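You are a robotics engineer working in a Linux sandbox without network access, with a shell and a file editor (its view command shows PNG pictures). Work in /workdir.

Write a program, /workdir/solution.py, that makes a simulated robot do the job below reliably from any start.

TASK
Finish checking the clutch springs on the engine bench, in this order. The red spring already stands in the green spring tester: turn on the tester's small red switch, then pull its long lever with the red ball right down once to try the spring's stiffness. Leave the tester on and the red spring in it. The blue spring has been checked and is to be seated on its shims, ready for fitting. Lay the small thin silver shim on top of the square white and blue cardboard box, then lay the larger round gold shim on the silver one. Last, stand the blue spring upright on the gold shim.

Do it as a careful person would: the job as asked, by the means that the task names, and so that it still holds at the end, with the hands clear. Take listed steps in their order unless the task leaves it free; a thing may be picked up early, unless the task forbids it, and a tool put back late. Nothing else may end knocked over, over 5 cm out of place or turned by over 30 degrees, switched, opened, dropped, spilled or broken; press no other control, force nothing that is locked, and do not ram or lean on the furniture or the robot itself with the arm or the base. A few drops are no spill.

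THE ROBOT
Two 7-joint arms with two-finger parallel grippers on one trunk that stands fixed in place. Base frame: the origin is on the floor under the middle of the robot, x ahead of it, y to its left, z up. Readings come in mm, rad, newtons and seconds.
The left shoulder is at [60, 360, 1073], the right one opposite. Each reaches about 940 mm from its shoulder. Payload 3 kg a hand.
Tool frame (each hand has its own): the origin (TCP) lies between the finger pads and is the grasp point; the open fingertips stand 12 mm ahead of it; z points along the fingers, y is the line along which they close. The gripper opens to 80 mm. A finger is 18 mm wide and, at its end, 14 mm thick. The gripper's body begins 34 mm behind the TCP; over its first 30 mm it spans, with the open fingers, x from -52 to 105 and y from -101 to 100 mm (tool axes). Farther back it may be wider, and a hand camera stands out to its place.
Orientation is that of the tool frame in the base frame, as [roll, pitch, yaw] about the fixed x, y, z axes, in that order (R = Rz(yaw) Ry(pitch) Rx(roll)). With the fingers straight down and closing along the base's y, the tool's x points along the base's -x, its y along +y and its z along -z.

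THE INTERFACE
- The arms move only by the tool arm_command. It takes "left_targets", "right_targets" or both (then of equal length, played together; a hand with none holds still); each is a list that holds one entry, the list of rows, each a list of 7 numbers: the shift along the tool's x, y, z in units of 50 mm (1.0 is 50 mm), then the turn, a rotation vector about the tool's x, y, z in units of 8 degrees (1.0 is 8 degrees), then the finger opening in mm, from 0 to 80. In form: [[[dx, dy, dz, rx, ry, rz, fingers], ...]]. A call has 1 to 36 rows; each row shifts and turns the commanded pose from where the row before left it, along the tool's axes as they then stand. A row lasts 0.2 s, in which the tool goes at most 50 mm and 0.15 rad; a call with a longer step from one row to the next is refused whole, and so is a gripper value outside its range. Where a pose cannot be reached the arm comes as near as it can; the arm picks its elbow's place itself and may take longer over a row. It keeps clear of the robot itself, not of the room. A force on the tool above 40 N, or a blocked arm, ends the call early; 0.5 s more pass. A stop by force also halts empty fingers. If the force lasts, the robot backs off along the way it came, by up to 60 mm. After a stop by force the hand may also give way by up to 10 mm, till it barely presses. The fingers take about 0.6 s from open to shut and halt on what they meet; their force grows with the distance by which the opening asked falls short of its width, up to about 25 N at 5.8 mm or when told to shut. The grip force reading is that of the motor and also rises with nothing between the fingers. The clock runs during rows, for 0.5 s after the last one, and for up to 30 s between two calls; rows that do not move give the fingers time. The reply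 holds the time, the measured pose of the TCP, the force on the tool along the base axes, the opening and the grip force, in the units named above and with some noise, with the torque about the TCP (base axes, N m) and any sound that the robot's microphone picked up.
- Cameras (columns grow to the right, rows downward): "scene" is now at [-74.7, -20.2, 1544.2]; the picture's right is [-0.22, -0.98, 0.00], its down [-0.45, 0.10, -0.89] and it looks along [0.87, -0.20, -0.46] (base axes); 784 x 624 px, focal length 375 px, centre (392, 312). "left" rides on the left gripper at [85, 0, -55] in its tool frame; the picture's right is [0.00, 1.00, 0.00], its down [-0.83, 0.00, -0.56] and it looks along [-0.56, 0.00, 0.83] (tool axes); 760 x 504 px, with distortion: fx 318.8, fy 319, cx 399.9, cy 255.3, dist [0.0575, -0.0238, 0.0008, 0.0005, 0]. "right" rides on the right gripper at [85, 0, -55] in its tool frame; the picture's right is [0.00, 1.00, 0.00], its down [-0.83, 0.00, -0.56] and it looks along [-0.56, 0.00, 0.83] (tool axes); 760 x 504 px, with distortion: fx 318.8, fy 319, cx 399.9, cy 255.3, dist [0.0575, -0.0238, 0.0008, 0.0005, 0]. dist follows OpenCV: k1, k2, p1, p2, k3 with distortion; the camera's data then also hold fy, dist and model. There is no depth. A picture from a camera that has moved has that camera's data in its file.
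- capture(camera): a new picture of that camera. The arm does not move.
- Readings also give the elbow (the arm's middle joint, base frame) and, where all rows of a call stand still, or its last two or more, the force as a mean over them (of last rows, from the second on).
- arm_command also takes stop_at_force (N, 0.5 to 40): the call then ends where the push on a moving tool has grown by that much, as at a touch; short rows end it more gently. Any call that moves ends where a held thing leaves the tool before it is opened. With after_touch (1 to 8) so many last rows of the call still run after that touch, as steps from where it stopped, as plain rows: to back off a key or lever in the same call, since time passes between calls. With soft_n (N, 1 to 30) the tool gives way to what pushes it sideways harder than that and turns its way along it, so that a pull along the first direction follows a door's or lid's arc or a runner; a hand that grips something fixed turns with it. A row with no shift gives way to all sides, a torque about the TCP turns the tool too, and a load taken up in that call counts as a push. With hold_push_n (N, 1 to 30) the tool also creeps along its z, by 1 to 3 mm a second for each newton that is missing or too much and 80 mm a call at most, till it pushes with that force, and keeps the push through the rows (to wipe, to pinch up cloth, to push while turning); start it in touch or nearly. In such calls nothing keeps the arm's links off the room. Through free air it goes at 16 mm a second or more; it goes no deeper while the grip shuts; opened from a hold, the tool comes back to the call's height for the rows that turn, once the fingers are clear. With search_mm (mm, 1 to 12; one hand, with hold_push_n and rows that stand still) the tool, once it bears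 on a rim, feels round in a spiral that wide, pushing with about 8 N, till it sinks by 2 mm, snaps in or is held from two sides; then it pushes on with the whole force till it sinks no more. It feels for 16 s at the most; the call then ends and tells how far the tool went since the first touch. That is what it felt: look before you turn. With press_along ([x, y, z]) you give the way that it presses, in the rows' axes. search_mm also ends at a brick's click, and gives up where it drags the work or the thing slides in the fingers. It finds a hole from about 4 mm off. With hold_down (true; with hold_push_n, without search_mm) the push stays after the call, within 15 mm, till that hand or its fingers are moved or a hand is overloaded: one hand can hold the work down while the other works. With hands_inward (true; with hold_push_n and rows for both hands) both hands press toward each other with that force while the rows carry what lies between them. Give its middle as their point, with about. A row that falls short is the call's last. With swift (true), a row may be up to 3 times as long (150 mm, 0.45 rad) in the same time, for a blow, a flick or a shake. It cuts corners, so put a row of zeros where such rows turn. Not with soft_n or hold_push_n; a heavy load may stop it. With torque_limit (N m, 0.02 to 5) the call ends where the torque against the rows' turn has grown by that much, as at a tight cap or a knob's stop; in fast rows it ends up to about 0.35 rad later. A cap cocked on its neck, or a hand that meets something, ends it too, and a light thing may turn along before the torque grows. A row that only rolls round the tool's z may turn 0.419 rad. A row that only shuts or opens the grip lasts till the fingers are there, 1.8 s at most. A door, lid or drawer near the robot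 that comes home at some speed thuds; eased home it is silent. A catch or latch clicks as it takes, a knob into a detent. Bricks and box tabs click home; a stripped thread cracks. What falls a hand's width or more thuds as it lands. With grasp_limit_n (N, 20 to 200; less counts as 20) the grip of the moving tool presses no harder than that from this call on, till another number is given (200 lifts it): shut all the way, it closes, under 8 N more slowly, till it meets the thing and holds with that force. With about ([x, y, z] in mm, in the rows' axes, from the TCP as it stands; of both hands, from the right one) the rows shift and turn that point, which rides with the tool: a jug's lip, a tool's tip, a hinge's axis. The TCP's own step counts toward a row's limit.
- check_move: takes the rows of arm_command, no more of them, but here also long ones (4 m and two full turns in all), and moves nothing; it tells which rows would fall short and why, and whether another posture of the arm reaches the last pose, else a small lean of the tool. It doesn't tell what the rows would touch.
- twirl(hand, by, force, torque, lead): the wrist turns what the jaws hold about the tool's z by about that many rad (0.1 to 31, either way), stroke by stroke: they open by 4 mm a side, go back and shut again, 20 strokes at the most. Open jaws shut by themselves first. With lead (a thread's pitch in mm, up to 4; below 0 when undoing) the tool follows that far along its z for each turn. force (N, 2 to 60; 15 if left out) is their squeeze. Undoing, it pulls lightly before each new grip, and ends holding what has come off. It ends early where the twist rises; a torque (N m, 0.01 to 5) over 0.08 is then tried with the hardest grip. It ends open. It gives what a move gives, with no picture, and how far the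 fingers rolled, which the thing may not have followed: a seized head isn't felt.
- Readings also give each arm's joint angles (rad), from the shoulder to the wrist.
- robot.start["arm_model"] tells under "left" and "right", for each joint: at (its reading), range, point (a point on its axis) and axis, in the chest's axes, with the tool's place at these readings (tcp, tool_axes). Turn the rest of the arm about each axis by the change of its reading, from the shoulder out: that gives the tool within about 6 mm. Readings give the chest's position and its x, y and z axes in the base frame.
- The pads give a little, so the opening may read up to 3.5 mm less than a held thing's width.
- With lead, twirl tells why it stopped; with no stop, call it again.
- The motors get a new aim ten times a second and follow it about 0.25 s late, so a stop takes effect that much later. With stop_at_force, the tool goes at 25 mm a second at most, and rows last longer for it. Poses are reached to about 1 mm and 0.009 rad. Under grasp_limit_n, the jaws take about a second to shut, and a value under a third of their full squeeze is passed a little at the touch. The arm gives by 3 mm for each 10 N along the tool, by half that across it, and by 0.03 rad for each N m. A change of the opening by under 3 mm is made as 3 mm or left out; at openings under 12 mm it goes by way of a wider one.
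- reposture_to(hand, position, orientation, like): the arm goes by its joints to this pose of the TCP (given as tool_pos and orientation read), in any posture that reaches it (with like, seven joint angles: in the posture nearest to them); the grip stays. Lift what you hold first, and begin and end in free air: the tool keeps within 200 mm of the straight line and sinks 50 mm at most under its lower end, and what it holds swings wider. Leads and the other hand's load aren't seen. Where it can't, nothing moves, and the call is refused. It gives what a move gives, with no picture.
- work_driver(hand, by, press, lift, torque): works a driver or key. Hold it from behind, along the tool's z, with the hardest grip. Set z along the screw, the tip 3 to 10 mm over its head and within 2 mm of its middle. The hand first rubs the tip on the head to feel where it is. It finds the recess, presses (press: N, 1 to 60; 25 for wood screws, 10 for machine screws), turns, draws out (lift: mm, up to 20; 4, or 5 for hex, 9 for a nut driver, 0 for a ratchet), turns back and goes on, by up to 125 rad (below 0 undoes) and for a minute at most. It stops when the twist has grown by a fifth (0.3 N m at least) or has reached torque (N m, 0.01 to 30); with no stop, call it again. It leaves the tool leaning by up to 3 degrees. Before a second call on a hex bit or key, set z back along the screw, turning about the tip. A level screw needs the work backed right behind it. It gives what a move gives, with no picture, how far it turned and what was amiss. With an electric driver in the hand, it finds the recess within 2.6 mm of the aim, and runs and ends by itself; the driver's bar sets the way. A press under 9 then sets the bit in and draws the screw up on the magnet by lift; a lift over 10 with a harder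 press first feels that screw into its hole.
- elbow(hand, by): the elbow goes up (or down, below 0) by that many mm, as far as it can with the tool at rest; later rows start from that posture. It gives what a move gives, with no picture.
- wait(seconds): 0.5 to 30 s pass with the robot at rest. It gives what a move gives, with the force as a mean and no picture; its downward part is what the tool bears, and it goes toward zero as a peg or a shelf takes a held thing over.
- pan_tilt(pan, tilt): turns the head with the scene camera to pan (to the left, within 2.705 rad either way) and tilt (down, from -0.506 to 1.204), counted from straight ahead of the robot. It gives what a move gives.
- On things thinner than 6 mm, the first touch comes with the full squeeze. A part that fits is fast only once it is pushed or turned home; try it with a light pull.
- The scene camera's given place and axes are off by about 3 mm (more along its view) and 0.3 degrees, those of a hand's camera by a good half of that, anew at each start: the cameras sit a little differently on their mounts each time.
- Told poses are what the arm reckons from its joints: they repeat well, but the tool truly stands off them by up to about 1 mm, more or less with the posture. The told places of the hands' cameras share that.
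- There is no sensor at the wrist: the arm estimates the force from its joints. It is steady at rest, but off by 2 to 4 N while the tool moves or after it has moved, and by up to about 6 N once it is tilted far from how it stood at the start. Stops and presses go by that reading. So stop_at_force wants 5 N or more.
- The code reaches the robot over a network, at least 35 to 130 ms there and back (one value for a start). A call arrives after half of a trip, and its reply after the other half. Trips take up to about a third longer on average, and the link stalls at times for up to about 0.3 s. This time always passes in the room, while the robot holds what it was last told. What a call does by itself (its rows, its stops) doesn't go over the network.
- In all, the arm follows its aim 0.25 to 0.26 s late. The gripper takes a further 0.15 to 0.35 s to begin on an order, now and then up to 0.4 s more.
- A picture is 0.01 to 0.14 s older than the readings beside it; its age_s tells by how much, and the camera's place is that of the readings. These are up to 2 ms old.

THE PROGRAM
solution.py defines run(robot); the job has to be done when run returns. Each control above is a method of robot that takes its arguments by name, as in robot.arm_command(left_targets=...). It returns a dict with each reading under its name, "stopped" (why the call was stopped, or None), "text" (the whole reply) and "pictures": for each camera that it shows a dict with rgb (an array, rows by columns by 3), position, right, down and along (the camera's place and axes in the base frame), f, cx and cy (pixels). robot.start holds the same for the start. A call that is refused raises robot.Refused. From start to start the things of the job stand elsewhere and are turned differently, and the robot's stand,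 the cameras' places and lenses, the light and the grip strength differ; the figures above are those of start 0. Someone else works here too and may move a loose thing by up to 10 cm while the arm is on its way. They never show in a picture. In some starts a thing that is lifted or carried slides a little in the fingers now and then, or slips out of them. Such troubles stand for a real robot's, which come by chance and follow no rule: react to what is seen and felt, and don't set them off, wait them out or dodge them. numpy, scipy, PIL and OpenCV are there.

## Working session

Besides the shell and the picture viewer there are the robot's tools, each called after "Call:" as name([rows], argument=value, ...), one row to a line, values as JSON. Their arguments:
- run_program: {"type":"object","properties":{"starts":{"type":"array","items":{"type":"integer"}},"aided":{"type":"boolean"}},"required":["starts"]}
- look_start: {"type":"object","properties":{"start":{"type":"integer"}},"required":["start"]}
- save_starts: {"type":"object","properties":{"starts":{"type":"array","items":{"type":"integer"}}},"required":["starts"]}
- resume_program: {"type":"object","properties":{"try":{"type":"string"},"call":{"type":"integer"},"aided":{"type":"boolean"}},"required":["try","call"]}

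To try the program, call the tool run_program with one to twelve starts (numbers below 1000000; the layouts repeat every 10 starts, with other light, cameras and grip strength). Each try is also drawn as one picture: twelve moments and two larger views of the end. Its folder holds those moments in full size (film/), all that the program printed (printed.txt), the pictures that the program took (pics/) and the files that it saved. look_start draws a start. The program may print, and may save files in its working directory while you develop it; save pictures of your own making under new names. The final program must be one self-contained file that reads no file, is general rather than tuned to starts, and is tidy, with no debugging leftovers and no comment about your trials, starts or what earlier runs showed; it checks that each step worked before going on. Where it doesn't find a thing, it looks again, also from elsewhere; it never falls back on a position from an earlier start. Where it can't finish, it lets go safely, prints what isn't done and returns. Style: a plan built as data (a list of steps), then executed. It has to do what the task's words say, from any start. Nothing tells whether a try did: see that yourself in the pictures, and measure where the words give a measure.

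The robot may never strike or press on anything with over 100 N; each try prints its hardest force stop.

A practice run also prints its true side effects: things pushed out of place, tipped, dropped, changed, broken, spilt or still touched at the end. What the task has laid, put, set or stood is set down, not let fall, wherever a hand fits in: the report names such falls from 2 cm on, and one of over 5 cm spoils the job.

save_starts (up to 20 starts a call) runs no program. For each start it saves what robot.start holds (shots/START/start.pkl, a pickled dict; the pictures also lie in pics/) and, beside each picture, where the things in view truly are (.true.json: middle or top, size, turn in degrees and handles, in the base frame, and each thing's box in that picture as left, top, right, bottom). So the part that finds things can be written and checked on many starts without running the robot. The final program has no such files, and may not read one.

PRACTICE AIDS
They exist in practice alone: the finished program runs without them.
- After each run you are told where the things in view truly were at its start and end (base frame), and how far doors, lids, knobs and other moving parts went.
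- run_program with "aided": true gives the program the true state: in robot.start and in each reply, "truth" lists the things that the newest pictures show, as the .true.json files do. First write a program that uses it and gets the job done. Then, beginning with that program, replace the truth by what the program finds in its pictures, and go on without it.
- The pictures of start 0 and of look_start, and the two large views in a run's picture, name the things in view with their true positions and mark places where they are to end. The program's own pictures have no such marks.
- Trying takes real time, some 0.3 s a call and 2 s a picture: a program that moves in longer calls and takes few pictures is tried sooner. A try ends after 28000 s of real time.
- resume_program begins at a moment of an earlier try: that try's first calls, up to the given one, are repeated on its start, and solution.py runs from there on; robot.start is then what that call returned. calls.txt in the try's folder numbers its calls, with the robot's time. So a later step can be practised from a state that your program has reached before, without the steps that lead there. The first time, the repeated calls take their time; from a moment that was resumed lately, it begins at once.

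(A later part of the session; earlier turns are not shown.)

```bash
cd /workdir && ls && cat build.sh && cat dbg.py && cat tr.sh && wc -l part_*.py
```

```text
base.py
build.sh
camu.py
crop.py
data.py
dbg.py
ed.py
ex1.py
ex2.py
ex3.py
ex4.py
ex5.py
ex6.py
exp1.py
exp2.py
exp3.py
exp4.py
exp5.py
exp6.py
lg.py
mont.py
motion0.py
old_job2_a.py
part_arm.py
part_head.py
part_job1.py
part_job2.py
part_run.py
part_vision.py
pics
runs
shots
solution.py
start0
summ.py
t_a.py
t_box.py
t_fs.py
t_h.py
t_in.py
t_k.py
t_ph.py
t_shim.py
t_sil.py
t_slide.py
t_spr.py
t_sv.py
t_v.py
tail1.py
tail2.py
tail3.py
tail4.py
tail5.py
tail6.py
tail_common.py
test_tail1.py
tr.sh
tv.py
v
#!/bin/bash
cd /workdir; cat part_head.py part_vision.py part_arm.py part_job1.py part_job2.py part_run.py "$@" > solution.py; python3 -m pyflakes solution.py 2>/dev/null; python3 -c "import ast;ast.parse(open('solution.py').read())"


# ---- debug wrapper
import time as _time
np.set_printoptions(precision=1, suppress=True, linewidth=200)
_LOG = open('trace.txt', 'w')
def _fmt(v):
    if isinstance(v, Sighting): return 'S(%s %s %.2f)' % (v.centre.round(1), 'up' if v.axis[2] > .5 else round(bearing(v.axis)), v.score)
    if isinstance(v, Thing): return v.name
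    if isinstance(v, View): return 'view%d' % v.n
    if isinstance(v, Place): return 'P(%s %.1f)' % (v.origin.round(1), v.yaw)
    if isinstance(v, (list, tuple)): return '[' + ','.join(_fmt(x) for x in v[:2]) + ']'
    if isinstance(v, (float, np.floating)): return '%.2f' % v
    if callable(v): return 'f'
    return str(v)
def _wrap(owner, name, args=True):
    f = owner[name] if isinstance(owner, dict) else getattr(owner, name)
    def g(*a, **k):
        shown = a if isinstance(owner, dict) else a[1:]
        try:
            r = f(*a, **k)
        except Exception as e:
            print(name, 'raised', repr(e)[:150], file=_LOG, flush=True); raise
        print(name, ' '.join(_fmt(x) for x in shown) if args else '', '->', _fmt(r), file=_LOG, flush=True)
        return r
    if isinstance(owner, dict): owner[name] = g
    else: setattr(owner, name, g)
_N = [0]; _POSES = []
_look = Arm.look
def _look2(self):
    v = _look(self); _N[0] += 1; v.n = _N[0]
    _POSES.append((self.position, self.rotation, self.width))
    import pickle; pickle.dump(_POSES, open('poses.pkl', 'wb'))
    return v
Arm.look = _look2
for _n in ('recognise', 'see_grasp', 'find_seat', 'plan_grasp', 'free_spot', 'inspect', 'touch_down', 'stand_up', 'tip_up', 'find_things'): _wrap(Stacker, _n)
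for _n in ('feel_down', 'grip'): _wrap(Arm, _n)
for _n in ('press_down', 'is_on', 'measure'): _wrap(Tester, _n)
for _n in ('find_layout', 'find_shims', 'fit_coils'): _wrap(globals(), _n, False)
_send = Arm.send
def _send2(self, rows, **o):
    _send(self, rows, **o)
    if self.reply['stopped'] and 'as much as was asked' not in self.reply['stopped']:
        print('STOP', self.position, self.reply['stopped'][:120], file=_LOG, flush=True)
Arm.send = _send2
#!/bin/bash
d=$(ls -d runs/$1* | tail -1); [ -n "$2" ] && d=runs/$1_start$2
grep -v "^find_shims\|^fit_coils\|^grip [1-9]\|^feel_down" $d/trace.txt | cut -c1-140 | sed 's/blue spring/spring/;s/ shim//'
  172 part_arm.py
  111 part_head.py
  112 part_job1.py
  526 part_job2.py
   32 part_run.py
  370 part_vision.py
 1323 total
```

```bash
cd /workdir && cat part_head.py part_arm.py part_run.py
```

```text
"""Checks the red clutch spring on the tester and seats the blue spring on its shims.

Lengths are in mm, angles in degrees and forces in newtons, all in the robot's base frame.
"""
from collections import namedtuple
from contextlib import suppress
from itertools import product, takewhile

import cv2
import numpy as np
from scipy.optimize import minimize
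from scipy.spatial.transform import Rotation

# ------------------------------------------------------------------ sizes of the things

BENCH = 880.0
UP = np.array([0.0, 0.0, 1.0])

Thing = namedtuple("Thing", "name radius height colour")
BOX = Thing("box", 85.0, 50.0, "blue")
SILVER = Thing("silver shim", 12.0, 2.0, "grey")
GOLD = Thing("gold shim", 19.5, 6.0, "yellow")
SPRING = Thing("blue spring", 12.5, 50.0, "blue")
SILVER_LABEL, GOLD_HOLE = 7.0, 2.8

# Rectangles are (x0, x1, y0, y1). The box's origin is its middle; the tester's origin is on
# the bench under the root of its switch, with x running back into the tester.
BOX_TOP = (-85, 85, -85, 85)
BOX_BAND = (-85, -51, -85, 85)
BOX_BRAND = (-37, 69, 44, 63)
BOX_TEXT = [(-38, 73, 28, 32), (-36, 73, -9, 8), (19, 70, -74, -59)]
TESTER_BASE, TESTER_BASE_HEIGHT = (0, 200, -30, 130), 45.0
TESTER_COLUMN, TESTER_HEIGHT = (65, 200, -15, 90), 420.0
CABINET, CABINET_HEIGHT = (200, 400, 130, 900), 320.0
SCALE, SCALE_HEIGHT = (0, 300, -400, -135), 300.0
WORK_AREA = (-210, -70, 0, 600)
SWITCH = np.array([0.0, 0.0, 22.0])
LEVER_PIVOT = np.array([120.0, 5.0, 200.0])
LEVER_LENGTH, LEVER_REST, BALL_RADIUS = 220.5, 15.0, 17.0

Place = namedtuple("Place", "origin yaw")
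Sighting = namedtuple("Sighting", "centre axis score")


class Trouble(Exception):
    """A step cannot be completed."""


class Setback(Trouble):
    """An attempt has failed, but another one may succeed."""


def turn(axis, degrees):
    return Rotation.from_euler(axis, degrees, degrees=True).as_matrix()


def heading(degrees):
    return turn("z", degrees)[:, 0]


def bearing(vector):
    return np.degrees(np.arctan2(vector[1], vector[0]))


def at(point, z):
    return np.array([point[0], point[1], z])


def apart(a, b):
    """Horizontal distance between two points."""
    return np.hypot(a[0] - b[0], a[1] - b[1])


def to_base(place, points):
    return place.origin + np.asarray(points, float) @ turn("z", place.yaw).T


def to_local(place, points):
    return (np.asarray(points, float) - place.origin) @ turn("z", place.yaw)


def corners(rect, *heights):
    return np.array(list(product(rect[:2], rect[2:], heights)), float)


def outside(rect, points):
    """Horizontal distance of points from a rectangle, below zero within it."""
    dx = np.maximum(rect[0] - points[..., 0], points[..., 0] - rect[1])
    dy = np.maximum(rect[2] - points[..., 1], points[..., 1] - rect[3])
    return np.hypot(np.maximum(dx, 0), np.maximum(dy, 0)) + np.minimum(np.maximum(dx, dy), 0)


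def circle(centre, axis, radius, angles):
    """Points round an axis at a column of angles in radians."""
    u = np.cross(axis, [0.48, 0.6, 0.64])
    u /= np.linalg.norm(u)
    return centre + radius * (np.cos(angles) * u + np.sin(angles) * np.cross(axis, u))


def cylinder(centre, axis, radius, length):
    """Points on both rims of a cylinder."""
    rim = circle(centre, axis, radius, np.linspace(0, 2 * np.pi, 24, endpoint=False)[:, None])
    return np.vstack([rim - axis * length / 2, rim + axis * length / 2])


def grid(centre, half, step):
    """A level square of points; rows run along x and columns along y."""
    ticks = np.arange(-round(half / step), round(half / step) + 1) * step
    x, y = np.meshgrid(ticks, ticks, indexing="ij")
    return np.dstack([x, y, np.zeros_like(x)]) + centre



# ------------------------------------------------------------------ moving

def pose(point, yaw=0.0, lean=0.0, roll=0.0):
    """A pose of the tool: the fingers point down, leaning toward the yaw's heading, the camera behind."""
    return np.array([*point, yaw, lean, roll], float)


def axes(where):
    return turn("ZY", [where[3], -where[4]]) @ np.diag([-1.0, 1.0, -1.0]) @ turn("z", where[5])


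def shifted(where, shift):
    return where + np.r_[shift, 0, 0, 0]


def raised(where, z):
    return pose(at(where, z), *where[3:])


def between(start, end, step):
    """Poses from just after one to another, a step or 7 degrees apart at the most."""
    change = end - start
    count = int(np.ceil(max(np.linalg.norm(change[:3]) / step, np.abs(change[3:]).sum() / 7, 1)))
    return [start + change * k / count for k in range(1, count + 1)]


def tip_depth(lean):
    """How far the lowest edge of the fingertips is below the TCP."""
    return 12 * np.cos(np.radians(lean)) + 9 * abs(np.sin(np.radians(lean)))


def hand_points(opening):
    """Points on the fingers, body, camera and wrist, in the tool frame."""
    ring = np.linspace(0, 2 * np.pi, 12, endpoint=False)
    across = np.linspace(-102, 102, 18)
    points = [(x, side * (opening / 2 + out), z) for x, side in product((-9, 0, 9), (-1, 1))
              for out, z in ((0, 12), (14, 12), (17, -8), (27, -30))]
    points += [*product((-20, 0, 20), across, [-34]), *product((-32, 32), across, [-75])]
    points += [(85 + 19 * np.cos(a), y, -55 + 19 * np.sin(a)) for a in ring for y in (-14, 14)]
    points += [(52 * np.cos(a), 52 * np.sin(a), z) for a in ring for z in (-115, -180, -250)]
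    return np.array(points, float)


class Obstacle(namedtuple("Obstacle", "place rect rounding top")):
    """An upright block on a rectangle, widened all round by its rounding."""

    def distance(self, points):
        return outside(self.rect, to_local(self.place, points)) - self.rounding


def clearance(poses, opening, obstacles):
    """The least gap between the hand at these poses and the obstacles; height counts double."""
    hand = hand_points(opening)
    points = np.vstack([where[:3] + hand @ axes(where).T for where in poses])
    return min(np.maximum(each.distance(points), 2 * (points[:, 2] - each.top)).min() for each in obstacles)


class Arm:
    """One arm, moved by absolute poses."""

    def __init__(self, robot, side):
        self.robot, self.side, self.reply = robot, side, robot.start
        self.sign = 1 if side == "left" else -1
        self.shoulder = np.array([60.0, 360.0 * self.sign, 1073.0])
        self.rest = pose([390, 450 * self.sign, 1260])
        self.opening = 80.0
        self.pose = pose(self.position)
        self.aim = (self.position, self.rotation)

    @property
    def position(self):
        return np.array(self.reply[self.side + "_tool_pos"], float)

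    @property
    def rotation(self):
        return Rotation.from_euler("xyz", self.reply[self.side + "_orientation"]).as_matrix()

    @property
    def force(self):
        return np.array(self.reply[self.side + "_contact_force"], float)

    @property
    def width(self):
        return self.reply[self.side + "_width"]

    def azimuth(self, point):
        return bearing(point[:2] - self.shoulder[:2])

    def reaches(self, where):
        """Whether the wrist is within the arm's span and the hand's twist within its range."""
        along = axes(where)[:, 2]
        flange = where[:3] - 207 * along
        back = at(self.shoulder - flange, 0)
        back -= along * (back @ along)
        span = np.linalg.norm(flange + 88 * back / np.linalg.norm(back) - self.shoulder)
        return 280 < span < 700 and -195 <= self.sign * (where[3] - self.azimuth(where)) <= 100

    def send(self, rows, **options):
        self.reply = self.robot.arm_command(**{self.side + "_targets": [rows]}, **options)

    def move(self, *stops, step=40.0, opening=None, loaded=False, **options):
        """Goes through the poses, a step to the row; False if it was stopped or fell short."""
        self.opening = self.opening if opening is None else opening
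        way = [where for start, end in zip((self.pose, *stops), stops) for where in between(start, end, step)]
        way += way[-1:] * (step > 10)
        for first in range(0, len(way), 36):
            rows, (point, tool) = [], self.aim
            for where in way[first:first + 36]:
                twist = Rotation.from_matrix(tool.T @ axes(where)).as_rotvec(degrees=True)
                rows.append(np.r_[tool.T @ (where[:3] - point) / 50, twist / 8, self.opening].tolist())
                point, tool = where[:3], axes(where)
            start = self.pose
            self.send(rows, **options)
            self.pose, self.aim = where, (point, tool)
            if self.reply["stopped"] or (not loaded and np.linalg.norm(self.position - point) > 5):
                self.resume_from([start, *way[first:first + 36]])
                return False
        if not loaded:
            error = Rotation.from_matrix(tool.T @ self.rotation).as_rotvec()
            self.aim = ((point + self.position) / 2, tool @ Rotation.from_rotvec(0.3 * error).as_matrix())
        return True

    def go(self, *stops, **options):
        """Moves through free air."""
        if not self.move(*stops, **options):
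            raise Setback(self.reply["stopped"] or "the arm fell short of its goal")

    def park(self):
        self.move(raised(self.pose, max(self.pose[2], BENCH + 170)))
        self.go(shifted(raised(self.pose, self.rest[2] - 80), min(480 - self.pose[0], 0) * heading(0)), self.rest)

    def resume_from(self, way):
        """Takes up the measured pose after a move that ended somewhere along its way."""
        def askew(where):
            return np.degrees(Rotation.from_matrix(axes(where).T @ self.rotation).magnitude())

        nearest = min(way, key=askew)
        self.pose = pose(self.position, *nearest[3:])
        self.aim = (self.position, self.rotation)
        if askew(nearest) > 4:
            self.straighten()

    def straighten(self):
        """Turns the tool in place to the orientation that it is meant to have."""
        twist = Rotation.from_matrix(self.rotation.T @ axes(self.pose)).as_rotvec(degrees=True)
        count = int(np.linalg.norm(twist) / 6) + 1
        self.send([np.r_[0, 0, 0, twist / count / 8, self.opening].tolist()] * count)
        self.aim = (self.aim[0], axes(self.pose))

    def grip(self, opening):
        self.opening = opening
        self.send([[0, 0, 0, 0, 0, 0, float(opening)]] * 2)
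        return self.width

    def feel_down(self, expected):
        """Lowers the tool until it touches; returns how far above the expected height, or None if it does not."""
        stages = [(expected + 7, 5.0, 8.0), (expected - 12, 1.0, 5.0)]
        for depth, step, force in stages:
            if self.pose[2] > depth and not self.move(raised(self.pose, depth), step=step, stop_at_force=force):
                break
        else:
            return None
        touched = self.position[2]
        if touched > expected + 2 and self.move(raised(self.pose, touched - 3), step=0.7, stop_at_force=5):
            return self.feel_down(expected)
        return self.position[2] - expected

    def look(self):
        picture = self.robot.capture(camera=self.side)["pictures"][self.side]
        return View(picture, self.position, self.rotation, self.width)


# ------------------------------------------------------------------ the job

Step = namedtuple("Step", "aim action arguments", defaults=[()])


def run(robot):
    left, right = Arm(robot, "left"), Arm(robot, "right")
    tester = Tester(right)
    stacker = Stacker([left, right], tester)
    plan = [
        Step("move the left hand out of the way", left.park),
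        Step("find the spring tester", tester.find),
        Step("turn on the tester", tester.switch_on),
        Step("pull the tester's lever right down once", tester.pull_lever),
        Step("take the right hand clear", right.park),
        Step("find the box and the loose things", stacker.find_things),
        Step("lay the silver shim on the box", stacker.stack, (SILVER,)),
        Step("lay the gold shim on the silver shim", stacker.stack, (GOLD,)),
        Step("stand the blue spring on the gold shim", stacker.stack, (SPRING,)),
        Step("take the hands clear", stacker.finish),
    ]
    for index, step in enumerate(plan):
        try:
            step.action(*step.arguments)
        except (Trouble, robot.Refused) as trouble:
            print(f"Stopped: {trouble}. Not done: " + "; ".join(later.aim for later in plan[index:]))
            with suppress(robot.Refused):
                stacker.finish()
            return
    print("The job is done.")
```

```bash
cd /workdir && cat part_job1.py && sed -n 1,260p part_job2.py
```

```text
# ------------------------------------------------------------------ the tester

class Tester:
    """Finds the spring tester and works its switch and lever with one arm."""

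    def __init__(self, arm):
        self.arm, self.place = arm, None

    def find(self):
        for x, y, lean in ((500, -200, 8), (500, 30, 8), (500, -430, 8), (560, -200, 25), (380, -200, 0)):
            self.arm.move(pose([x, y, 1170], 0, lean))
            view = self.arm.look()
            place = find_layout([view], TESTER_LAYOUT, [x + 200, y], 320, range(-40, 41, 5), 0.5)
            if place and self.measure(Place(place.origin, square_up(view, place))):
                return
        raise Trouble("the spring tester was not found")

    def measure(self, rough):
        """Locates the switch from three sides; the error of the camera's mount turns with the hand and drops out."""
        rows, origins, yaws = [], [], []
        for twist in (35, -35, 0):
            yaw = rough.yaw + twist
            self.arm.go(pose(rough.origin + 95 * UP - 40 * heading(yaw), yaw), opening=30)
            view = self.arm.look()
            origin, _, overlap = fit_switch(view, rough)
            if overlap < 0.6:
                self.arm.go(raised(self.arm.pose, BENCH + 200))
                return False
            rows.append(np.hstack([np.eye(2), turn("z", yaw)[:2, :2]]))
            origins.append(origin[:2])
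            yaws.append(square_up(view, rough))
        solution = np.linalg.lstsq(np.vstack(rows), np.concatenate(origins), rcond=None)[0]
        self.place = Place(at(solution, BENCH), np.median(yaws))
        return True

    def at_switch(self, right, tip_height):
        """The hand upright, shifted to the right of the switch's axis, its fingertips above that axis."""
        return pose(to_base(self.place, SWITCH + [-19, -right, tip_height + 12]), self.place.yaw)

    def switch_on(self):
        """The switch is too low to be turned by the wrist, so each finger turns it half of the way."""
        arm = self.arm
        for aside in (0, 2.5, -2.5, 0):
            arm.move(self.at_switch(aside - 1.5, 30), opening=30)
            arm.move(self.at_switch(aside - 1.5, -1), step=5, stop_at_force=8)
            arm.move(self.at_switch(aside - 11, -13), self.at_switch(aside - 13, -13), step=1.5, stop_at_force=10)
            arm.move(shifted(arm.pose, -8 * heading(self.place.yaw + 90)), self.at_switch(aside, 7.5), step=5)
            arm.move(self.at_switch(aside + 20, 7.5), step=1.5, stop_at_force=10)
            arm.move(self.at_switch(aside + 12, 10), self.at_switch(aside + 12, 40), step=8)
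            if self.is_on():
                return
        raise Trouble("the tester did not come on")

    def is_on(self):
        """Whether the switch points to ON and the display shows figures."""
        self.arm.go(pose(to_base(self.place, [-45, 25, 110]), self.place.yaw))
        view = self.arm.look()
        _, angle, overlap = fit_switch(view, self.place)
        return overlap > 0.6 and abs((angle - 45 + 90) % 180 - 90) < 15 and shows_figures(view, self.place)

    def ball(self, angle):
        slope = np.radians(LEVER_REST + angle)
        return to_base(self.place, LEVER_PIVOT + LEVER_LENGTH * np.array([-np.sin(slope), 0, np.cos(slope)]))

    def at_lever(self, angle, back=0.0):
        """The open hand pointing along the lever, its upper finger on the ball at this angle of pull."""
        where = pose(self.ball(angle), self.place.yaw, max(48.0, LEVER_REST + angle - 3), -90)
        return shifted(where, axes(where) @ [0, 40 - BALL_RADIUS, -back])

    def lever_state(self):
        """The angle to which the hand has come, and the force with which the lever pushes back."""
        pull = self.arm.rotation[:, 1]
        x, _, z = to_local(self.place, self.arm.position - (40 - BALL_RADIUS) * pull) - LEVER_PIVOT
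        return np.degrees(np.arctan2(-x, z)) - LEVER_REST, -self.arm.force @ pull

    def pull_lever(self):
        """Takes the ball between the open fingers, pulls it down and eases it back up."""
        arm = self.arm
        standoff = pose(self.at_lever(-2, 150)[:3], self.place.yaw, 48)
        arm.go(pose(to_base(self.place, [-150, 0, 270]), self.place.yaw, 20), opening=80)
        arm.go(standoff, self.at_lever(-2, 90))
        try:
            if not shows_ball(arm.look(), self.ball(0)):
                raise Trouble("the lever's ball was not found")
            arm.go(self.at_lever(-2, 35), step=20)
            arm.go(self.at_lever(-2), step=5, stop_at_force=12)
            angle, force = self.press_down()
            arm.move(*map(self.at_lever, np.arange(angle - 1, 50, -1)), self.at_lever(min(angle, 50)), step=2.5, loaded=True)
            arm.move(*map(self.at_lever, np.arange(min(angle, 50), -2, -2)), self.at_lever(-2), step=9, loaded=True)
        finally:
            arm.move(self.at_lever(-2, 90), step=20)
        back_up = shows_ball(arm.look(), self.ball(0))
        arm.go(standoff)
        if angle < 69 or force < 20 or not back_up:
            raise Trouble("the lever did not go right down and back up")

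    def press_down(self):
        """Follows the lever's arc, slowly against the spring, till it goes no farther."""
        arm = self.arm
        free = (arm.move(*map(self.at_lever, range(0, 51, 2)), step=9, loaded=True)
                and arm.move(*map(self.at_lever, range(52, 71, 2)), step=1.6, loaded=True))
        angle, force = self.lever_state()
        for goal in np.arange(70.5, 83, 0.5):
            if not free or force > 37:
                break
            before, free = angle, arm.move(self.at_lever(goal), step=1.0, loaded=True)
            angle, force = self.lever_state()
            if angle - before < 0.2 and angle > 71:
                break
        return angle, force


# ------------------------------------------------------------------ the stack

LAYERS = [SILVER, GOLD, SPRING]
OPENING = {SILVER: 40.0, GOLD: 56.0, SPRING: 54.0}
NARROW, WIDE = 42.0, 74.0  # openings for the lying spring: across it, and askew where it lies against something
SURE_SCORE = {SILVER: 0.33, GOLD: 0.4, SPRING: 0.55}
TOLERANCE = {SILVER: 30.0, GOLD: 5.0, SPRING: 6.5}
LEANS = (0, 8, 15, 22)
SPRING_GRIP = 23.0  # the height of the TCP above what the spring rests on
CARRY_GAP = 14.0  # between a carried thing and the top of the stack
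BENCH_GAP = 32.0  # between the carried spring and the bench
TIPPING_LEANS = (-38.0, 25.3)  # of the hand, from the spring's lying to its point of balance
HELD_COILS_BIAS = 2.5  # how much too far from the camera the coils of a held spring seem
BENCH_SQUARE = ([620, 140], 440)
SURVEYS = [
    [(500, 420, 1150), (500, 170, 1150), (500, -80, 1150)],
    [(440, 480, 1090), (440, 290, 1090), (440, 100, 1090), (440, -90, 1090), (440, -250, 1110)],
    [(600, -20, 1090), (620, 170, 1090), (640, 360, 1090), (600, 550, 1110)],
]

Grasp = namedtuple("Grasp", "thing centre axis")  # centre and axis are in the tool frame


def standing(axis):
    return abs(axis[2]) > 0.5


def half_height(thing, axis):
    return thing.height / 2 if standing(axis) else thing.radius


def layer_below(thing):
    return LAYERS[LAYERS.index(thing) - 1] if thing is not LAYERS[0] else None


def seat_height(thing):
    """The height at which a layer of the stack rests."""
    return BENCH + BOX.height + sum(layer.height for layer in LAYERS[:LAYERS.index(thing)])


class Stacker:
    """Finds the box, the shims and the blue spring, and stacks them.

    The first arm does the stacking; the second one only brings it what is out of its reach.
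    """

    def __init__(self, arms, tester):
        self.arms, self.arm, self.tester = arms, arms[0], tester
        self.box, self.overview, self.seen = None, [], {}
        self.grasp, self.failed_grasps = None, []
        self.doubted = None  # where a thing was last seen from afar, but then not from just above
        self.foot_side = np.zeros(3)  # a point toward which the foot of the spring is thought to point

    # Planning the hand's poses.

    def obstacles(self, level, ignore=None):
        """What is known to rise above a level."""
        tester = self.tester.place
        known = [Obstacle(tester, TESTER_BASE, 0, BENCH + TESTER_BASE_HEIGHT),
                 Obstacle(tester, TESTER_COLUMN, 20, BENCH + TESTER_HEIGHT),
                 Obstacle(tester, CABINET, 0, BENCH + CABINET_HEIGHT),
                 Obstacle(tester, SCALE, 0, BENCH + SCALE_HEIGHT)]
        if self.box:
            known.append(Obstacle(self.box, BOX_TOP, 0, BENCH + BOX.height))
        for thing, (centre, axis, _) in self.seen.items():
            if thing is not ignore:
                radius = thing.radius + 4 if standing(axis) else thing.height / 2 + 4
                known.append(Obstacle(Place(centre, 0), (0, 0, 0, 0), radius, centre[2] + half_height(thing, axis)))
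        return [obstacle for obstacle in known if obstacle.top > level + 1]

    def stance(self, point, build, obstacles, opening=80.0, leans=LEANS, yaws=None, cost=lambda where: 0):
        """The best of the poses build(yaw, lean) at a point: in reach, clear of things and little turned."""
        azimuth, options = self.arm.azimuth(point), []
        for yaw, lean in product(azimuth + np.arange(-180, 181, 15) if yaws is None else yaws, leans):
            where = build(yaw, lean)
            if self.arm.reaches(where) and self.arm.reaches(shifted(where, 60 * UP)):
                squeeze = max(14 - clearance([where], opening, obstacles), 0) / 4
                options.append((abs(yaw - azimuth) / 90 + abs(lean) / 20 + squeeze ** 2 + cost(where), where))
        if not options:
            raise Setback("a place is out of reach")
        return min(options, key=lambda option: option[0])[1]

    def holding(self, bottom, yaw, lean):
        """The pose that has the middle of the held thing's underside at a point."""
        thing, centre, axis = self.grasp
        where = pose(bottom, yaw, lean)
        return shifted(where, half_height(thing, axes(where) @ axis) * UP - axes(where) @ centre)

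    def held_centre(self):
        return self.arm.position + self.arm.rotation @ self.grasp.centre

    def held_axis(self):
        return self.arm.rotation @ self.grasp.axis

    def cruise_height(self):
        """The hand's height on its way; what it holds goes just clear of the stack, so that it cannot fall far."""
        if not self.grasp:
            return BENCH + 102
        return self.holding((seat_height(self.grasp.thing) + CARRY_GAP) * UP, *self.arm.pose[3:5])[2]

    def travel(self, goal, **options):
        """Goes to a pose, over the low things and round the tall ones; nothing is carried over the tester."""
        start, end = (raised(where, max(where[2], self.cruise_height())) for where in (self.arm.pose, goal))
        obstacles = self.obstacles(BENCH + 70)

        def room(via):
            way = np.array(between(start, via, 20) + between(via, end, 20))
            from_tester = outside(TESTER_BASE, to_local(self.tester.place, way[:, :3])).min() if self.grasp else np.inf
            return min(clearance(way, 80, obstacles), 20), min(from_tester, 35)

        via = max((shifted((start + end) / 2, -back * heading(0)) for back in (0, 70, 140)), key=room)
        self.arm.go(start, via, end, goal, step=30 if self.grasp else 40, **options)

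    def take_arm(self, arm):
        if arm is not self.arm:
            self.arm.park()
            self.arm = arm

    # Finding things.

    def survey(self, stations):
        """Looks over the whole bench and finds the box anew; what lies on the box goes with it if it has moved."""
        self.take_arm(self.arms[0])
        self.overview = []
        for station in sorted(stations, key=lambda station: apart(station, self.arm.pose)):
            self.travel(pose(station, 0, 8), opening=80)
            self.overview.append(self.arm.look())
        box = find_layout(self.overview, BOX_LAYOUT, *BENCH_SQUARE, range(0, 360, 5), 0.5)
        if box and self.box and apart(box.origin, self.box.origin) > 15:
            for thing, sighting in self.seen.items():
                if sighting.centre[2] > BENCH + BOX.height:
                    self.seen[thing] = sighting._replace(centre=to_base(box, to_local(self.box, sighting.centre)))
        self.box = box or self.box

    def find_things(self):
        for stations in SURVEYS:
            self.survey(stations)
            if self.box:
                for thing in LAYERS:
                    for sighting in self.candidates(thing)[:1]:
                        self.seen[thing] = sighting
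                return
        raise Trouble("the box was not found")

    def level_at(self, thing, point):
        """The height of what would bear a thing at a point."""
        below = self.seen.get(layer_below(thing))
        if outside(BOX_TOP, to_local(self.box, at(point, 0))) > 0:
            return BENCH
        return seat_height(thing) if below and apart(below.centre, point) < 16 else BENCH + BOX.height

    def sightings(self, thing, views, centre, half):
        """Where a thing may be within a square, on the bench, the box or the stack, the likeliest first."""
        points = grid(at(centre, 0), half, 10).reshape(-1, 3)
        levels, found = np.array([self.level_at(thing, point) for point in points]), []
        for level in set(levels):
            low, high = points[levels == level].min(axis=0), points[levels == level].max(axis=0)
            square = ((low + high) / 2, min((high - low).max() / 2 + 10, half))
            candidates = (find_springs(views, level, *square, self.box) if thing is SPRING
                          else find_shims(views, thing, level, *square))
            found += [sighting for sighting in candidates if abs(self.level_at(thing, sighting.centre) - level) < 10]
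        return sorted(found, key=lambda sighting: -sighting.score)

    def candidates(self, thing):
        """The distinct sightings of a thing in the overview, leaving out those among the tall furnishings."""
        found = []
        for sighting in self.sightings(thing, self.overview, *BENCH_SQUARE):
            in_the_open = all(tall.distance(sighting.centre) > 0 for tall in self.obstacles(BENCH + 150))
            if in_the_open and all(apart(sighting.centre, other.centre) > 30 for other in found):
                found.append(sighting)
        return found

    def recognise(self, thing, view, centre, half):
        """The sighting of a thing in a near view, or None if it is not surely there."""
        found = self.sightings(thing, [view], centre, half)
        if thing is SPRING:
            postures = {(standing(sighting.axis), round(sighting.centre[2])): sighting for sighting in reversed(found)}
            found = [refine_spring(view, self.box, sighting) for sighting in postures.values()]
        return max((sighting for sighting in found if sighting.score > SURE_SCORE[thing]),
                   key=lambda sighting: sighting.score, default=None)

    def guesses(self, thing):
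        """Where to look for a thing: where it was last, then wherever new surveys suggest."""
        if thing in self.seen:
            yield self.seen.pop(thing).centre
        for stations in SURVEYS:
            self.survey(stations)
            for sighting in self.candidates(thing)[:4]:
                yield sighting.centre

    def look_down_on(self, thing, point):
        level = self.level_at(thing, point)
        able = [arm for arm in self.arms if arm.reaches(pose(at(point, level + 80), arm.azimuth(point), LEANS[-1]))]
        self.take_arm((able or self.arms)[0])
        local = to_local(self.box, point)
        outward = heading(self.box.yaw + 90 * round(bearing(local) / 90)) * (0 < outside(BOX_TOP, local) < 60)

        def cost(where):
            """From behind, the box hides what is beside it; from the front, its blue hides the spring."""
            from_behind = heading(where[3]) @ outward
            return 4 * (abs(from_behind) if thing is SPRING else max(from_behind, 0))

        self.travel(self.stance(point, lambda yaw, lean: pose(at(point, level + 120) - 20 * heading(yaw), yaw, lean),
                                self.obstacles(level + 60), cost=cost), opening=80)
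        return self.arm.look()

    def locate(self, thing):
        """Finds a thing and returns a near view of it."""
        for point in self.guesses(thing):
            with suppress(Setback):
                for _ in range(2):
                    view = self.look_down_on(thing, point)
                    sighting = self.recognise(thing, view, point, 20) or self.recognise(thing, view, point, 120)
                    if not sighting:
                        break
                    if apart(sighting.centre, point) < 30:
                        self.seen[thing] = sighting
                        return view
                    point = sighting.centre
        raise Trouble(f"the {thing.name} was not found")

    def free_spot(self, lane=None):
        """The barest place nearby on the front of the bench, in reach of this arm and of the one that stacks.

        With a lane, the way along that yaw is free as well, and the hand can face both ways along it.
        """
        tester = self.tester.place
        points = grid(to_base(tester, [-140, 260, 0]), 380, 2.0)
        clutter = clutter_map(self.overview, points, 2.0)
        crowding = spread(clutter, 55) + 3 * spread(clutter, 28) + apart(points.T, self.arm.pose).T / 2000
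        for obstacle in self.obstacles(BENCH):
            crowding += ramp(-obstacle.distance(points), -130, -30)
            if lane is not None:
                crowding += sum(0.3 * ramp(-obstacle.distance(points + run * heading(lane)), -60, 0) for run in (100, 200))
        if lane is not None:
            crowding[bearing((points - self.arm.shoulder).T).T < lane + 82] = np.inf
        crowding[outside(WORK_AREA, to_local(tester, points)) > 0] = np.inf
        for arm in (self.arm, self.arms[0]):
            crowding[np.linalg.norm((points - arm.shoulder)[..., :2], axis=2) > 720] = np.inf
        return points[np.unravel_index(crowding.argmin(), crowding.shape)]

    # Picking up and setting down.

    def plan_grasp(self, thing, view):
        """The pose in which to close the fingers, with room for them beside the thing, and their opening."""
        (centre, axis, _), opening = self.seen[thing], OPENING[thing]
        level = centre[2] - half_height(thing, axis)
        points = grid(at(centre, level), 110, 1.0)
        itself, = view.sample(points, view.cover([cylinder(centre, axis, thing.radius + 5, thing.height + 5)]))
        clutter = cv2.GaussianBlur(clutter_map([view], points, 1.0) * (1 - itself), (0, 0), 1.5) * (level < BENCH + 1)

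        def build(yaw, lean):
            if thing is SPRING:
                return pose(at(centre, level + SPRING_GRIP), yaw, lean)
            back = 12 * np.sin(np.radians(lean)) - 4 * min(lean / 8, 1)
            return pose(at(centre, level + tip_depth(lean)) - back * heading(yaw), yaw, lean)

        def cost(where):
```

```bash
cd /workdir && sed -n 261,530p part_job2.py
```

```text
            x, y = np.abs(to_local(Place(where[:3], where[3]), points)[..., :2]).transpose(2, 0, 1)
            under_fingers = clutter[(x < 13) & (y > opening / 2 - 3) & (y < opening / 2 + 18)].mean()
            under_body = clutter[(x < 22) & (y < 104)].mean()
            failures = sum(np.cos(np.radians(2 * (where[3] - yaw))) ** 2 for yaw, _ in self.failed_grasps)
            return 40 * under_fingers + 3 * under_body + 3 * failures

        obstacles = self.obstacles(level, thing)
        if standing(axis):
            return self.stance(centre, build, obstacles, opening, self.leans_for(thing), cost=cost), opening
        across = self.stance(centre, build, obstacles, NARROW, yaws=bearing(axis) + np.arange(-360, 361, 180))
        if clearance([across], NARROW, obstacles) > 2 and len(self.failed_grasps) % 2 == 0:
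            return across, NARROW
        return self.stance(centre, build, obstacles, WIDE, yaws=self.box.yaw % 15 + np.arange(-240, 240, 15), cost=cost), WIDE

    def leans_for(self, thing):
        """The leans of the hand with which a layer's seat is in reach."""
        arm = self.arms[0]
        azimuth = arm.azimuth(self.box.origin)
        viewpoint = at(self.box.origin, seat_height(thing) + 100) + 35 * heading(azimuth)
        return [lean for lean in LEANS if arm.reaches(pose(viewpoint, azimuth, lean))] or LEANS[-1:]

    def pick(self, thing):
        """Finds a thing, checks from just above that it is still there, and takes it."""
        where, opening = self.plan_grasp(thing, self.locate(thing))
        planned = self.seen[thing]
        hover = planned.centre[2] - half_height(thing, planned.axis) + 75
        self.travel(raised(where, hover), opening=opening)
        sighting = self.recognise(thing, self.arm.look(), planned.centre, 10)
        if sighting and apart(sighting.centre, planned.centre) < 9 and abs(sighting.axis @ planned.axis) > 0.95:
            self.seen[thing] = sighting if sighting.score > planned.score - 0.1 else planned
        elif self.doubted is None or apart(self.doubted, planned.centre) > 5:
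            self.doubted = planned.centre
            raise Setback(f"the {thing.name} is no longer where it was")
        where = shifted(where, at(self.seen[thing].centre - planned.centre, 0))
        self.arm.go(raised(where, hover - 5), step=8)
        self.reach_down(thing, where)
        self.close_on(thing)

    def reach_down(self, thing, where):
        """Lowers the open fingers round a thing; round a shim, till they touch what it lies on."""
        if thing is SPRING:
            gap = 0.0 if self.arm.move(where, step=5, stop_at_force=8) else self.arm.position[2] - where[2]
        else:
            gap = self.arm.feel_down(where[2]) or 0.0
        on_a_pad = gap < 20 and any(abs(gap - earlier) < 1 for _, earlier in self.failed_grasps)
        if gap > min(thing.height / 2 + 1.5, 6) and not on_a_pad:
            self.failed_grasps.append((where[3], gap))
            raise Setback(f"something is in the way beside the {thing.name}")

    def close_on(self, thing):
        """Shuts the fingers, checks the width of what they hold, and lifts it."""
        arm, (centre, axis, _) = self.arm, self.seen[thing]
        opening = arm.opening
        excess = arm.grip(0) - 2 * thing.radius
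        if excess < -5 or (standing(axis) and excess > (3.5 if len(self.failed_grasps) < 2 else 12)):
            self.failed_grasps.append((arm.pose[3], 0.0))
            arm.grip(opening)
            raise Setback(f"the fingers did not close squarely on the {thing.name}")
        if thing is not SPRING:
            centre = at(centre, max(centre[2], arm.position[2] - tip_depth(arm.pose[4]) + thing.height / 2))
        elif not standing(axis) and axis @ (centre - self.foot_side) < 0:
            axis = -axis
        self.grasp = Grasp(thing, arm.rotation.T @ (centre - arm.position) * [1, 0, 1], arm.rotation.T @ axis)
        self.failed_grasps, self.doubted = [], None
        del self.seen[thing]
        arm.go(shifted(arm.pose, 16 * UP), step=8)

    def let_go_of(self):
        """Notes where the held thing has left the fingers."""
        thing, centre, axis = self.grasp.thing, self.held_centre(), self.held_axis()
        self.grasp, self.seen[thing] = None, Sighting(centre, axis, 0.0)
        if thing is SPRING:
            self.foot_side = centre - 1000 * axis
        return thing

    def check_grasp(self):
        if self.grasp and self.arm.width < 2 * self.grasp.thing.radius - 6:
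            raise Setback(f"the {self.let_go_of().name} slipped out of the fingers")

    def see_grasp(self, view):
        """Corrects where the held thing is in the fingers by a view; returns whether it is seen at its old height."""
        thing, tool, centre = self.grasp.thing, self.arm.rotation, self.held_centre()
        if thing is SPRING:
            found = [fit_coils(view, self.box, lambda p: (centre + at(tool @ at(p, 0), -slid), self.held_axis()), [4, 1])
                     for slid in (0, 10, 20, 30)]
            found = [fit._replace(centre=fit.centre + at(HELD_COILS_BIAS * tool[:, 0], 0)) for fit in found
                     if fit.score > 0.45 and apart(fit.centre, centre) < 14]
        else:
            found = [fit for fit in find_shims([view], thing, centre[2] - thing.height / 2, centre, 10)[:1]
                     if fit.score > 0.33 and apart(fit.centre, centre) > 4.5]
        if not found:
            return False
        shift = max(found, key=lambda fit: fit.score).centre - centre
        self.grasp = self.grasp._replace(centre=self.grasp.centre + shift @ tool)
        return shift[2] > -5

    def carry(self, goal):
        """Takes the held thing to above a pose.

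        As far as there is room, the spring goes so low that it stays between the fingers if it slips.
        """
        arm, obstacles = self.arm, self.obstacles(BENCH)
        height = self.holding((BENCH + BENCH_GAP) * UP, *arm.pose[3:5])[2]
        way = [raised(where, height) for where in (arm.pose, *between(arm.pose, goal, 10))]
        low = list(takewhile(lambda where: clearance([where], arm.width, obstacles) > 25, way))
        if self.grasp.thing is SPRING and low:
            arm.go(low[0], low[-1], step=30)
            if len(low) == len(way):
                return
            self.lift_spring()
        self.travel(raised(goal, self.cruise_height()))

    def lift_spring(self):
        """Raises the spring to the height of the stack; if it has slid in the fingers, it is set down instead."""
        arm = self.arm
        arm.go(raised(arm.pose, self.cruise_height()), step=20)
        self.check_grasp()
        if not self.see_grasp(arm.look()):
            self.touch_down(self.holding(at(self.held_centre(), BENCH), *arm.pose[3:5]))
            if arm.position[2] > BENCH + SPRING_GRIP + 6:
                self.release()
                raise Setback("the spring has slid in the fingers")

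    def touch_down(self, goal):
        """Lowers the held thing till it rests; returns how far it had slid down, or None if the height is not right."""
        height = max(self.arm.pose[2], goal[2] + 8)
        self.arm.go(raised(self.arm.pose, height), raised(goal, height), step=8)
        slid = self.arm.feel_down(goal[2])
        self.check_grasp()
        if slid is None or slid > 0.7 * self.grasp.thing.height + 3.5:
            return None
        self.grasp = self.grasp._replace(centre=self.grasp.centre - slid * self.arm.rotation[2])
        return slid

    def release(self):
        self.arm.grip(max(OPENING[self.let_go_of()], self.arm.width + 14))
        self.arm.go(shifted(self.arm.pose, 20 * UP), shifted(self.arm.pose, 55 * UP), step=10)

    def set_aside(self, spot=None, yaws=None):
        """Sets the held thing down on a bare part of the bench."""
        spot = self.free_spot() if spot is None else spot
        goal = self.stance(spot, lambda yaw, lean: self.holding(spot, yaw, lean), self.obstacles(BENCH),
                           OPENING[self.grasp.thing], [self.arm.pose[4]], yaws)
        self.carry(goal)
        self.touch_down(goal)
        self.release()

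    def stand_up(self):
        """Lays the fallen spring along the bench's edge where there is room, and tips it up."""
        arm, yaw = self.arm, self.tester.place.yaw - 90
        twist = yaw - bearing(self.held_axis())
        self.set_aside(self.free_spot(lane=yaw), arm.pose[3] + twist + np.array([-360, 0, 360]))
        sighting = self.recognise(SPRING, arm.look(), self.seen[SPRING].centre, 10)
        if not sighting or abs(sighting.axis @ heading(yaw)) < 0.97:
            raise Setback("the fallen spring does not lie as it was laid")
        self.seen[SPRING] = sighting
        self.tip_up(yaw + (bearing(sighting.axis) - yaw + 90) % 180 - 90)

    def tip_up(self, yaw):
        """Raises the end of the lying spring that points along a yaw to the point of balance, and lets go.

        Its ends look alike, but it is heavier toward its foot. On that it rights itself; on its head it
        falls back and skids along the yaw, and the other end is raised next.
        """
        arm, centre, along = self.arm, self.seen[SPRING].centre, heading(yaw)
        where = pose(at(centre, BENCH + 17), yaw, TIPPING_LEANS[0])
        arm.go(raised(arm.pose, BENCH + 105), pose(at(where, BENCH + 105), yaw), raised(where, BENCH + 90),
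               raised(where, BENCH + 55), opening=OPENING[SPRING])
        self.reach_down(SPRING, where)
        self.close_on(SPRING)
        balanced = self.holding(at(centre - SPRING.height / 2 * along, BENCH + 3), yaw, TIPPING_LEANS[1])
        arm.go(shifted(balanced, 12 * UP), step=15)
        self.touch_down(balanced)
        self.release()
        arm.go(raised(arm.pose, BENCH + 105), pose(at(centre, BENCH + 120), yaw))
        self.seen[SPRING], self.foot_side = Sighting(centre + 60 * along, -along, 0.0), centre + 1000 * along

    # Stacking.

    def find_seat(self, thing, view, expected):
        """The middle of what a layer is to rest on, or None if that is not in its place."""
        below = layer_below(thing)
        if not below:
            box = find_layout([view], BOX_LAYOUT, expected, 40, self.box.yaw + np.arange(-15, 16, 5), 0.3)
            return expected if box and apart(box.origin, expected) < 15 else None
        for sighting in find_shims([view], below, seat_height(below), expected, 10, mirroring=True):
            if sighting.score > 0.8 * SURE_SCORE[below] and apart(sighting.centre, expected) < 7:
                return at(sighting.centre, expected[2])
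        return None

    def set_on(self, seat, view):
        """Sets the held thing on a seat that is in the view with it; returns whether it came to rest there."""
        arm, rest = self.arm, seat + self.grasp.thing.height / 2 * UP
        self.see_grasp(view)
        slid = self.touch_down(shifted(arm.pose, rest - self.held_centre()))
        if slid is not None and slid > 1.5:
            self.see_grasp(arm.look())
            slid = self.touch_down(shifted(arm.pose, at(rest - self.held_centre(), 0)))
        if slid is not None:
            self.release()
        return slid is not None

    def deliver(self, thing):
        """Brings the held thing to its seat and returns the seat; if that is not there, the layer below is done anew."""
        arm, below = self.arm, layer_below(thing)
        expected = at(self.seen[below].centre if below else self.box.origin, seat_height(thing))
        for beyond in (25, 35):
            self.carry(self.stance(
                expected, lambda yaw, lean: self.holding(expected + CARRY_GAP * UP + beyond * heading(yaw), yaw, lean),
                self.obstacles(expected[2]), OPENING[thing], [arm.pose[4]]))
            self.check_grasp()
            view = arm.look()
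            seat = self.find_seat(thing, view, expected)
            if seat is not None and self.set_on(seat, view):
                return seat
        self.set_aside()
        self.survey(SURVEYS[0])
        if below:
            self.stack(below)
        raise Setback(f"what the {thing.name} is to rest on was not in its place")

    def inspect(self, thing, seat):
        """Checks that a layer rests on its seat, from a second side if the first leaves a doubt."""
        for twists in ([0], [-50, 50]):
            self.arm.go(self.stance(seat, lambda yaw, lean: pose(seat + 85 * UP - 10 * heading(yaw), yaw, lean),
                                    self.obstacles(seat[2] + 60), yaws=self.arm.pose[3] + twists))
            sighting = self.recognise(thing, self.arm.look(), seat, 10)
            if sighting and standing(sighting.axis) and apart(sighting.centre, seat) < TOLERANCE[thing]:
                self.seen[thing] = sighting
                return
        raise Setback(f"the {thing.name} is not well seated")

    def stack(self, thing):
        """Puts a layer on the stack, taking it up again until it is seen to rest there."""
        for _ in range(20):
            try:
                if not self.grasp:
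                    self.pick(thing)
                if self.arm is not self.arms[0] or abs(self.grasp.axis[1]) > 0.2:
                    self.set_aside()
                elif self.held_axis()[2] < 0.95:
                    self.stand_up()
                else:
                    return self.inspect(thing, self.deliver(thing))
            except Setback as setback:
                print(f"Trying again: {setback}")
                self.recover()
        raise Trouble(f"the {thing.name} could not be put in its place")

    def recover(self):
        """Takes stock of the fingers and rises clear."""
        with suppress(Setback):
            self.check_grasp()
        height = self.cruise_height() if self.grasp else max(self.arm.pose[2] + 40, BENCH + 120)
        self.arm.move(raised(self.arm.pose, max(self.arm.pose[2], height)), step=15)

    def finish(self):
        """Sets down whatever is still held and takes both hands clear."""
        for _ in range(3):
            with suppress(Setback):
                self.check_grasp()
                if self.grasp:
                    self.set_aside()
        for arm in self.arms:
            with suppress(Setback):
                arm.park()
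```

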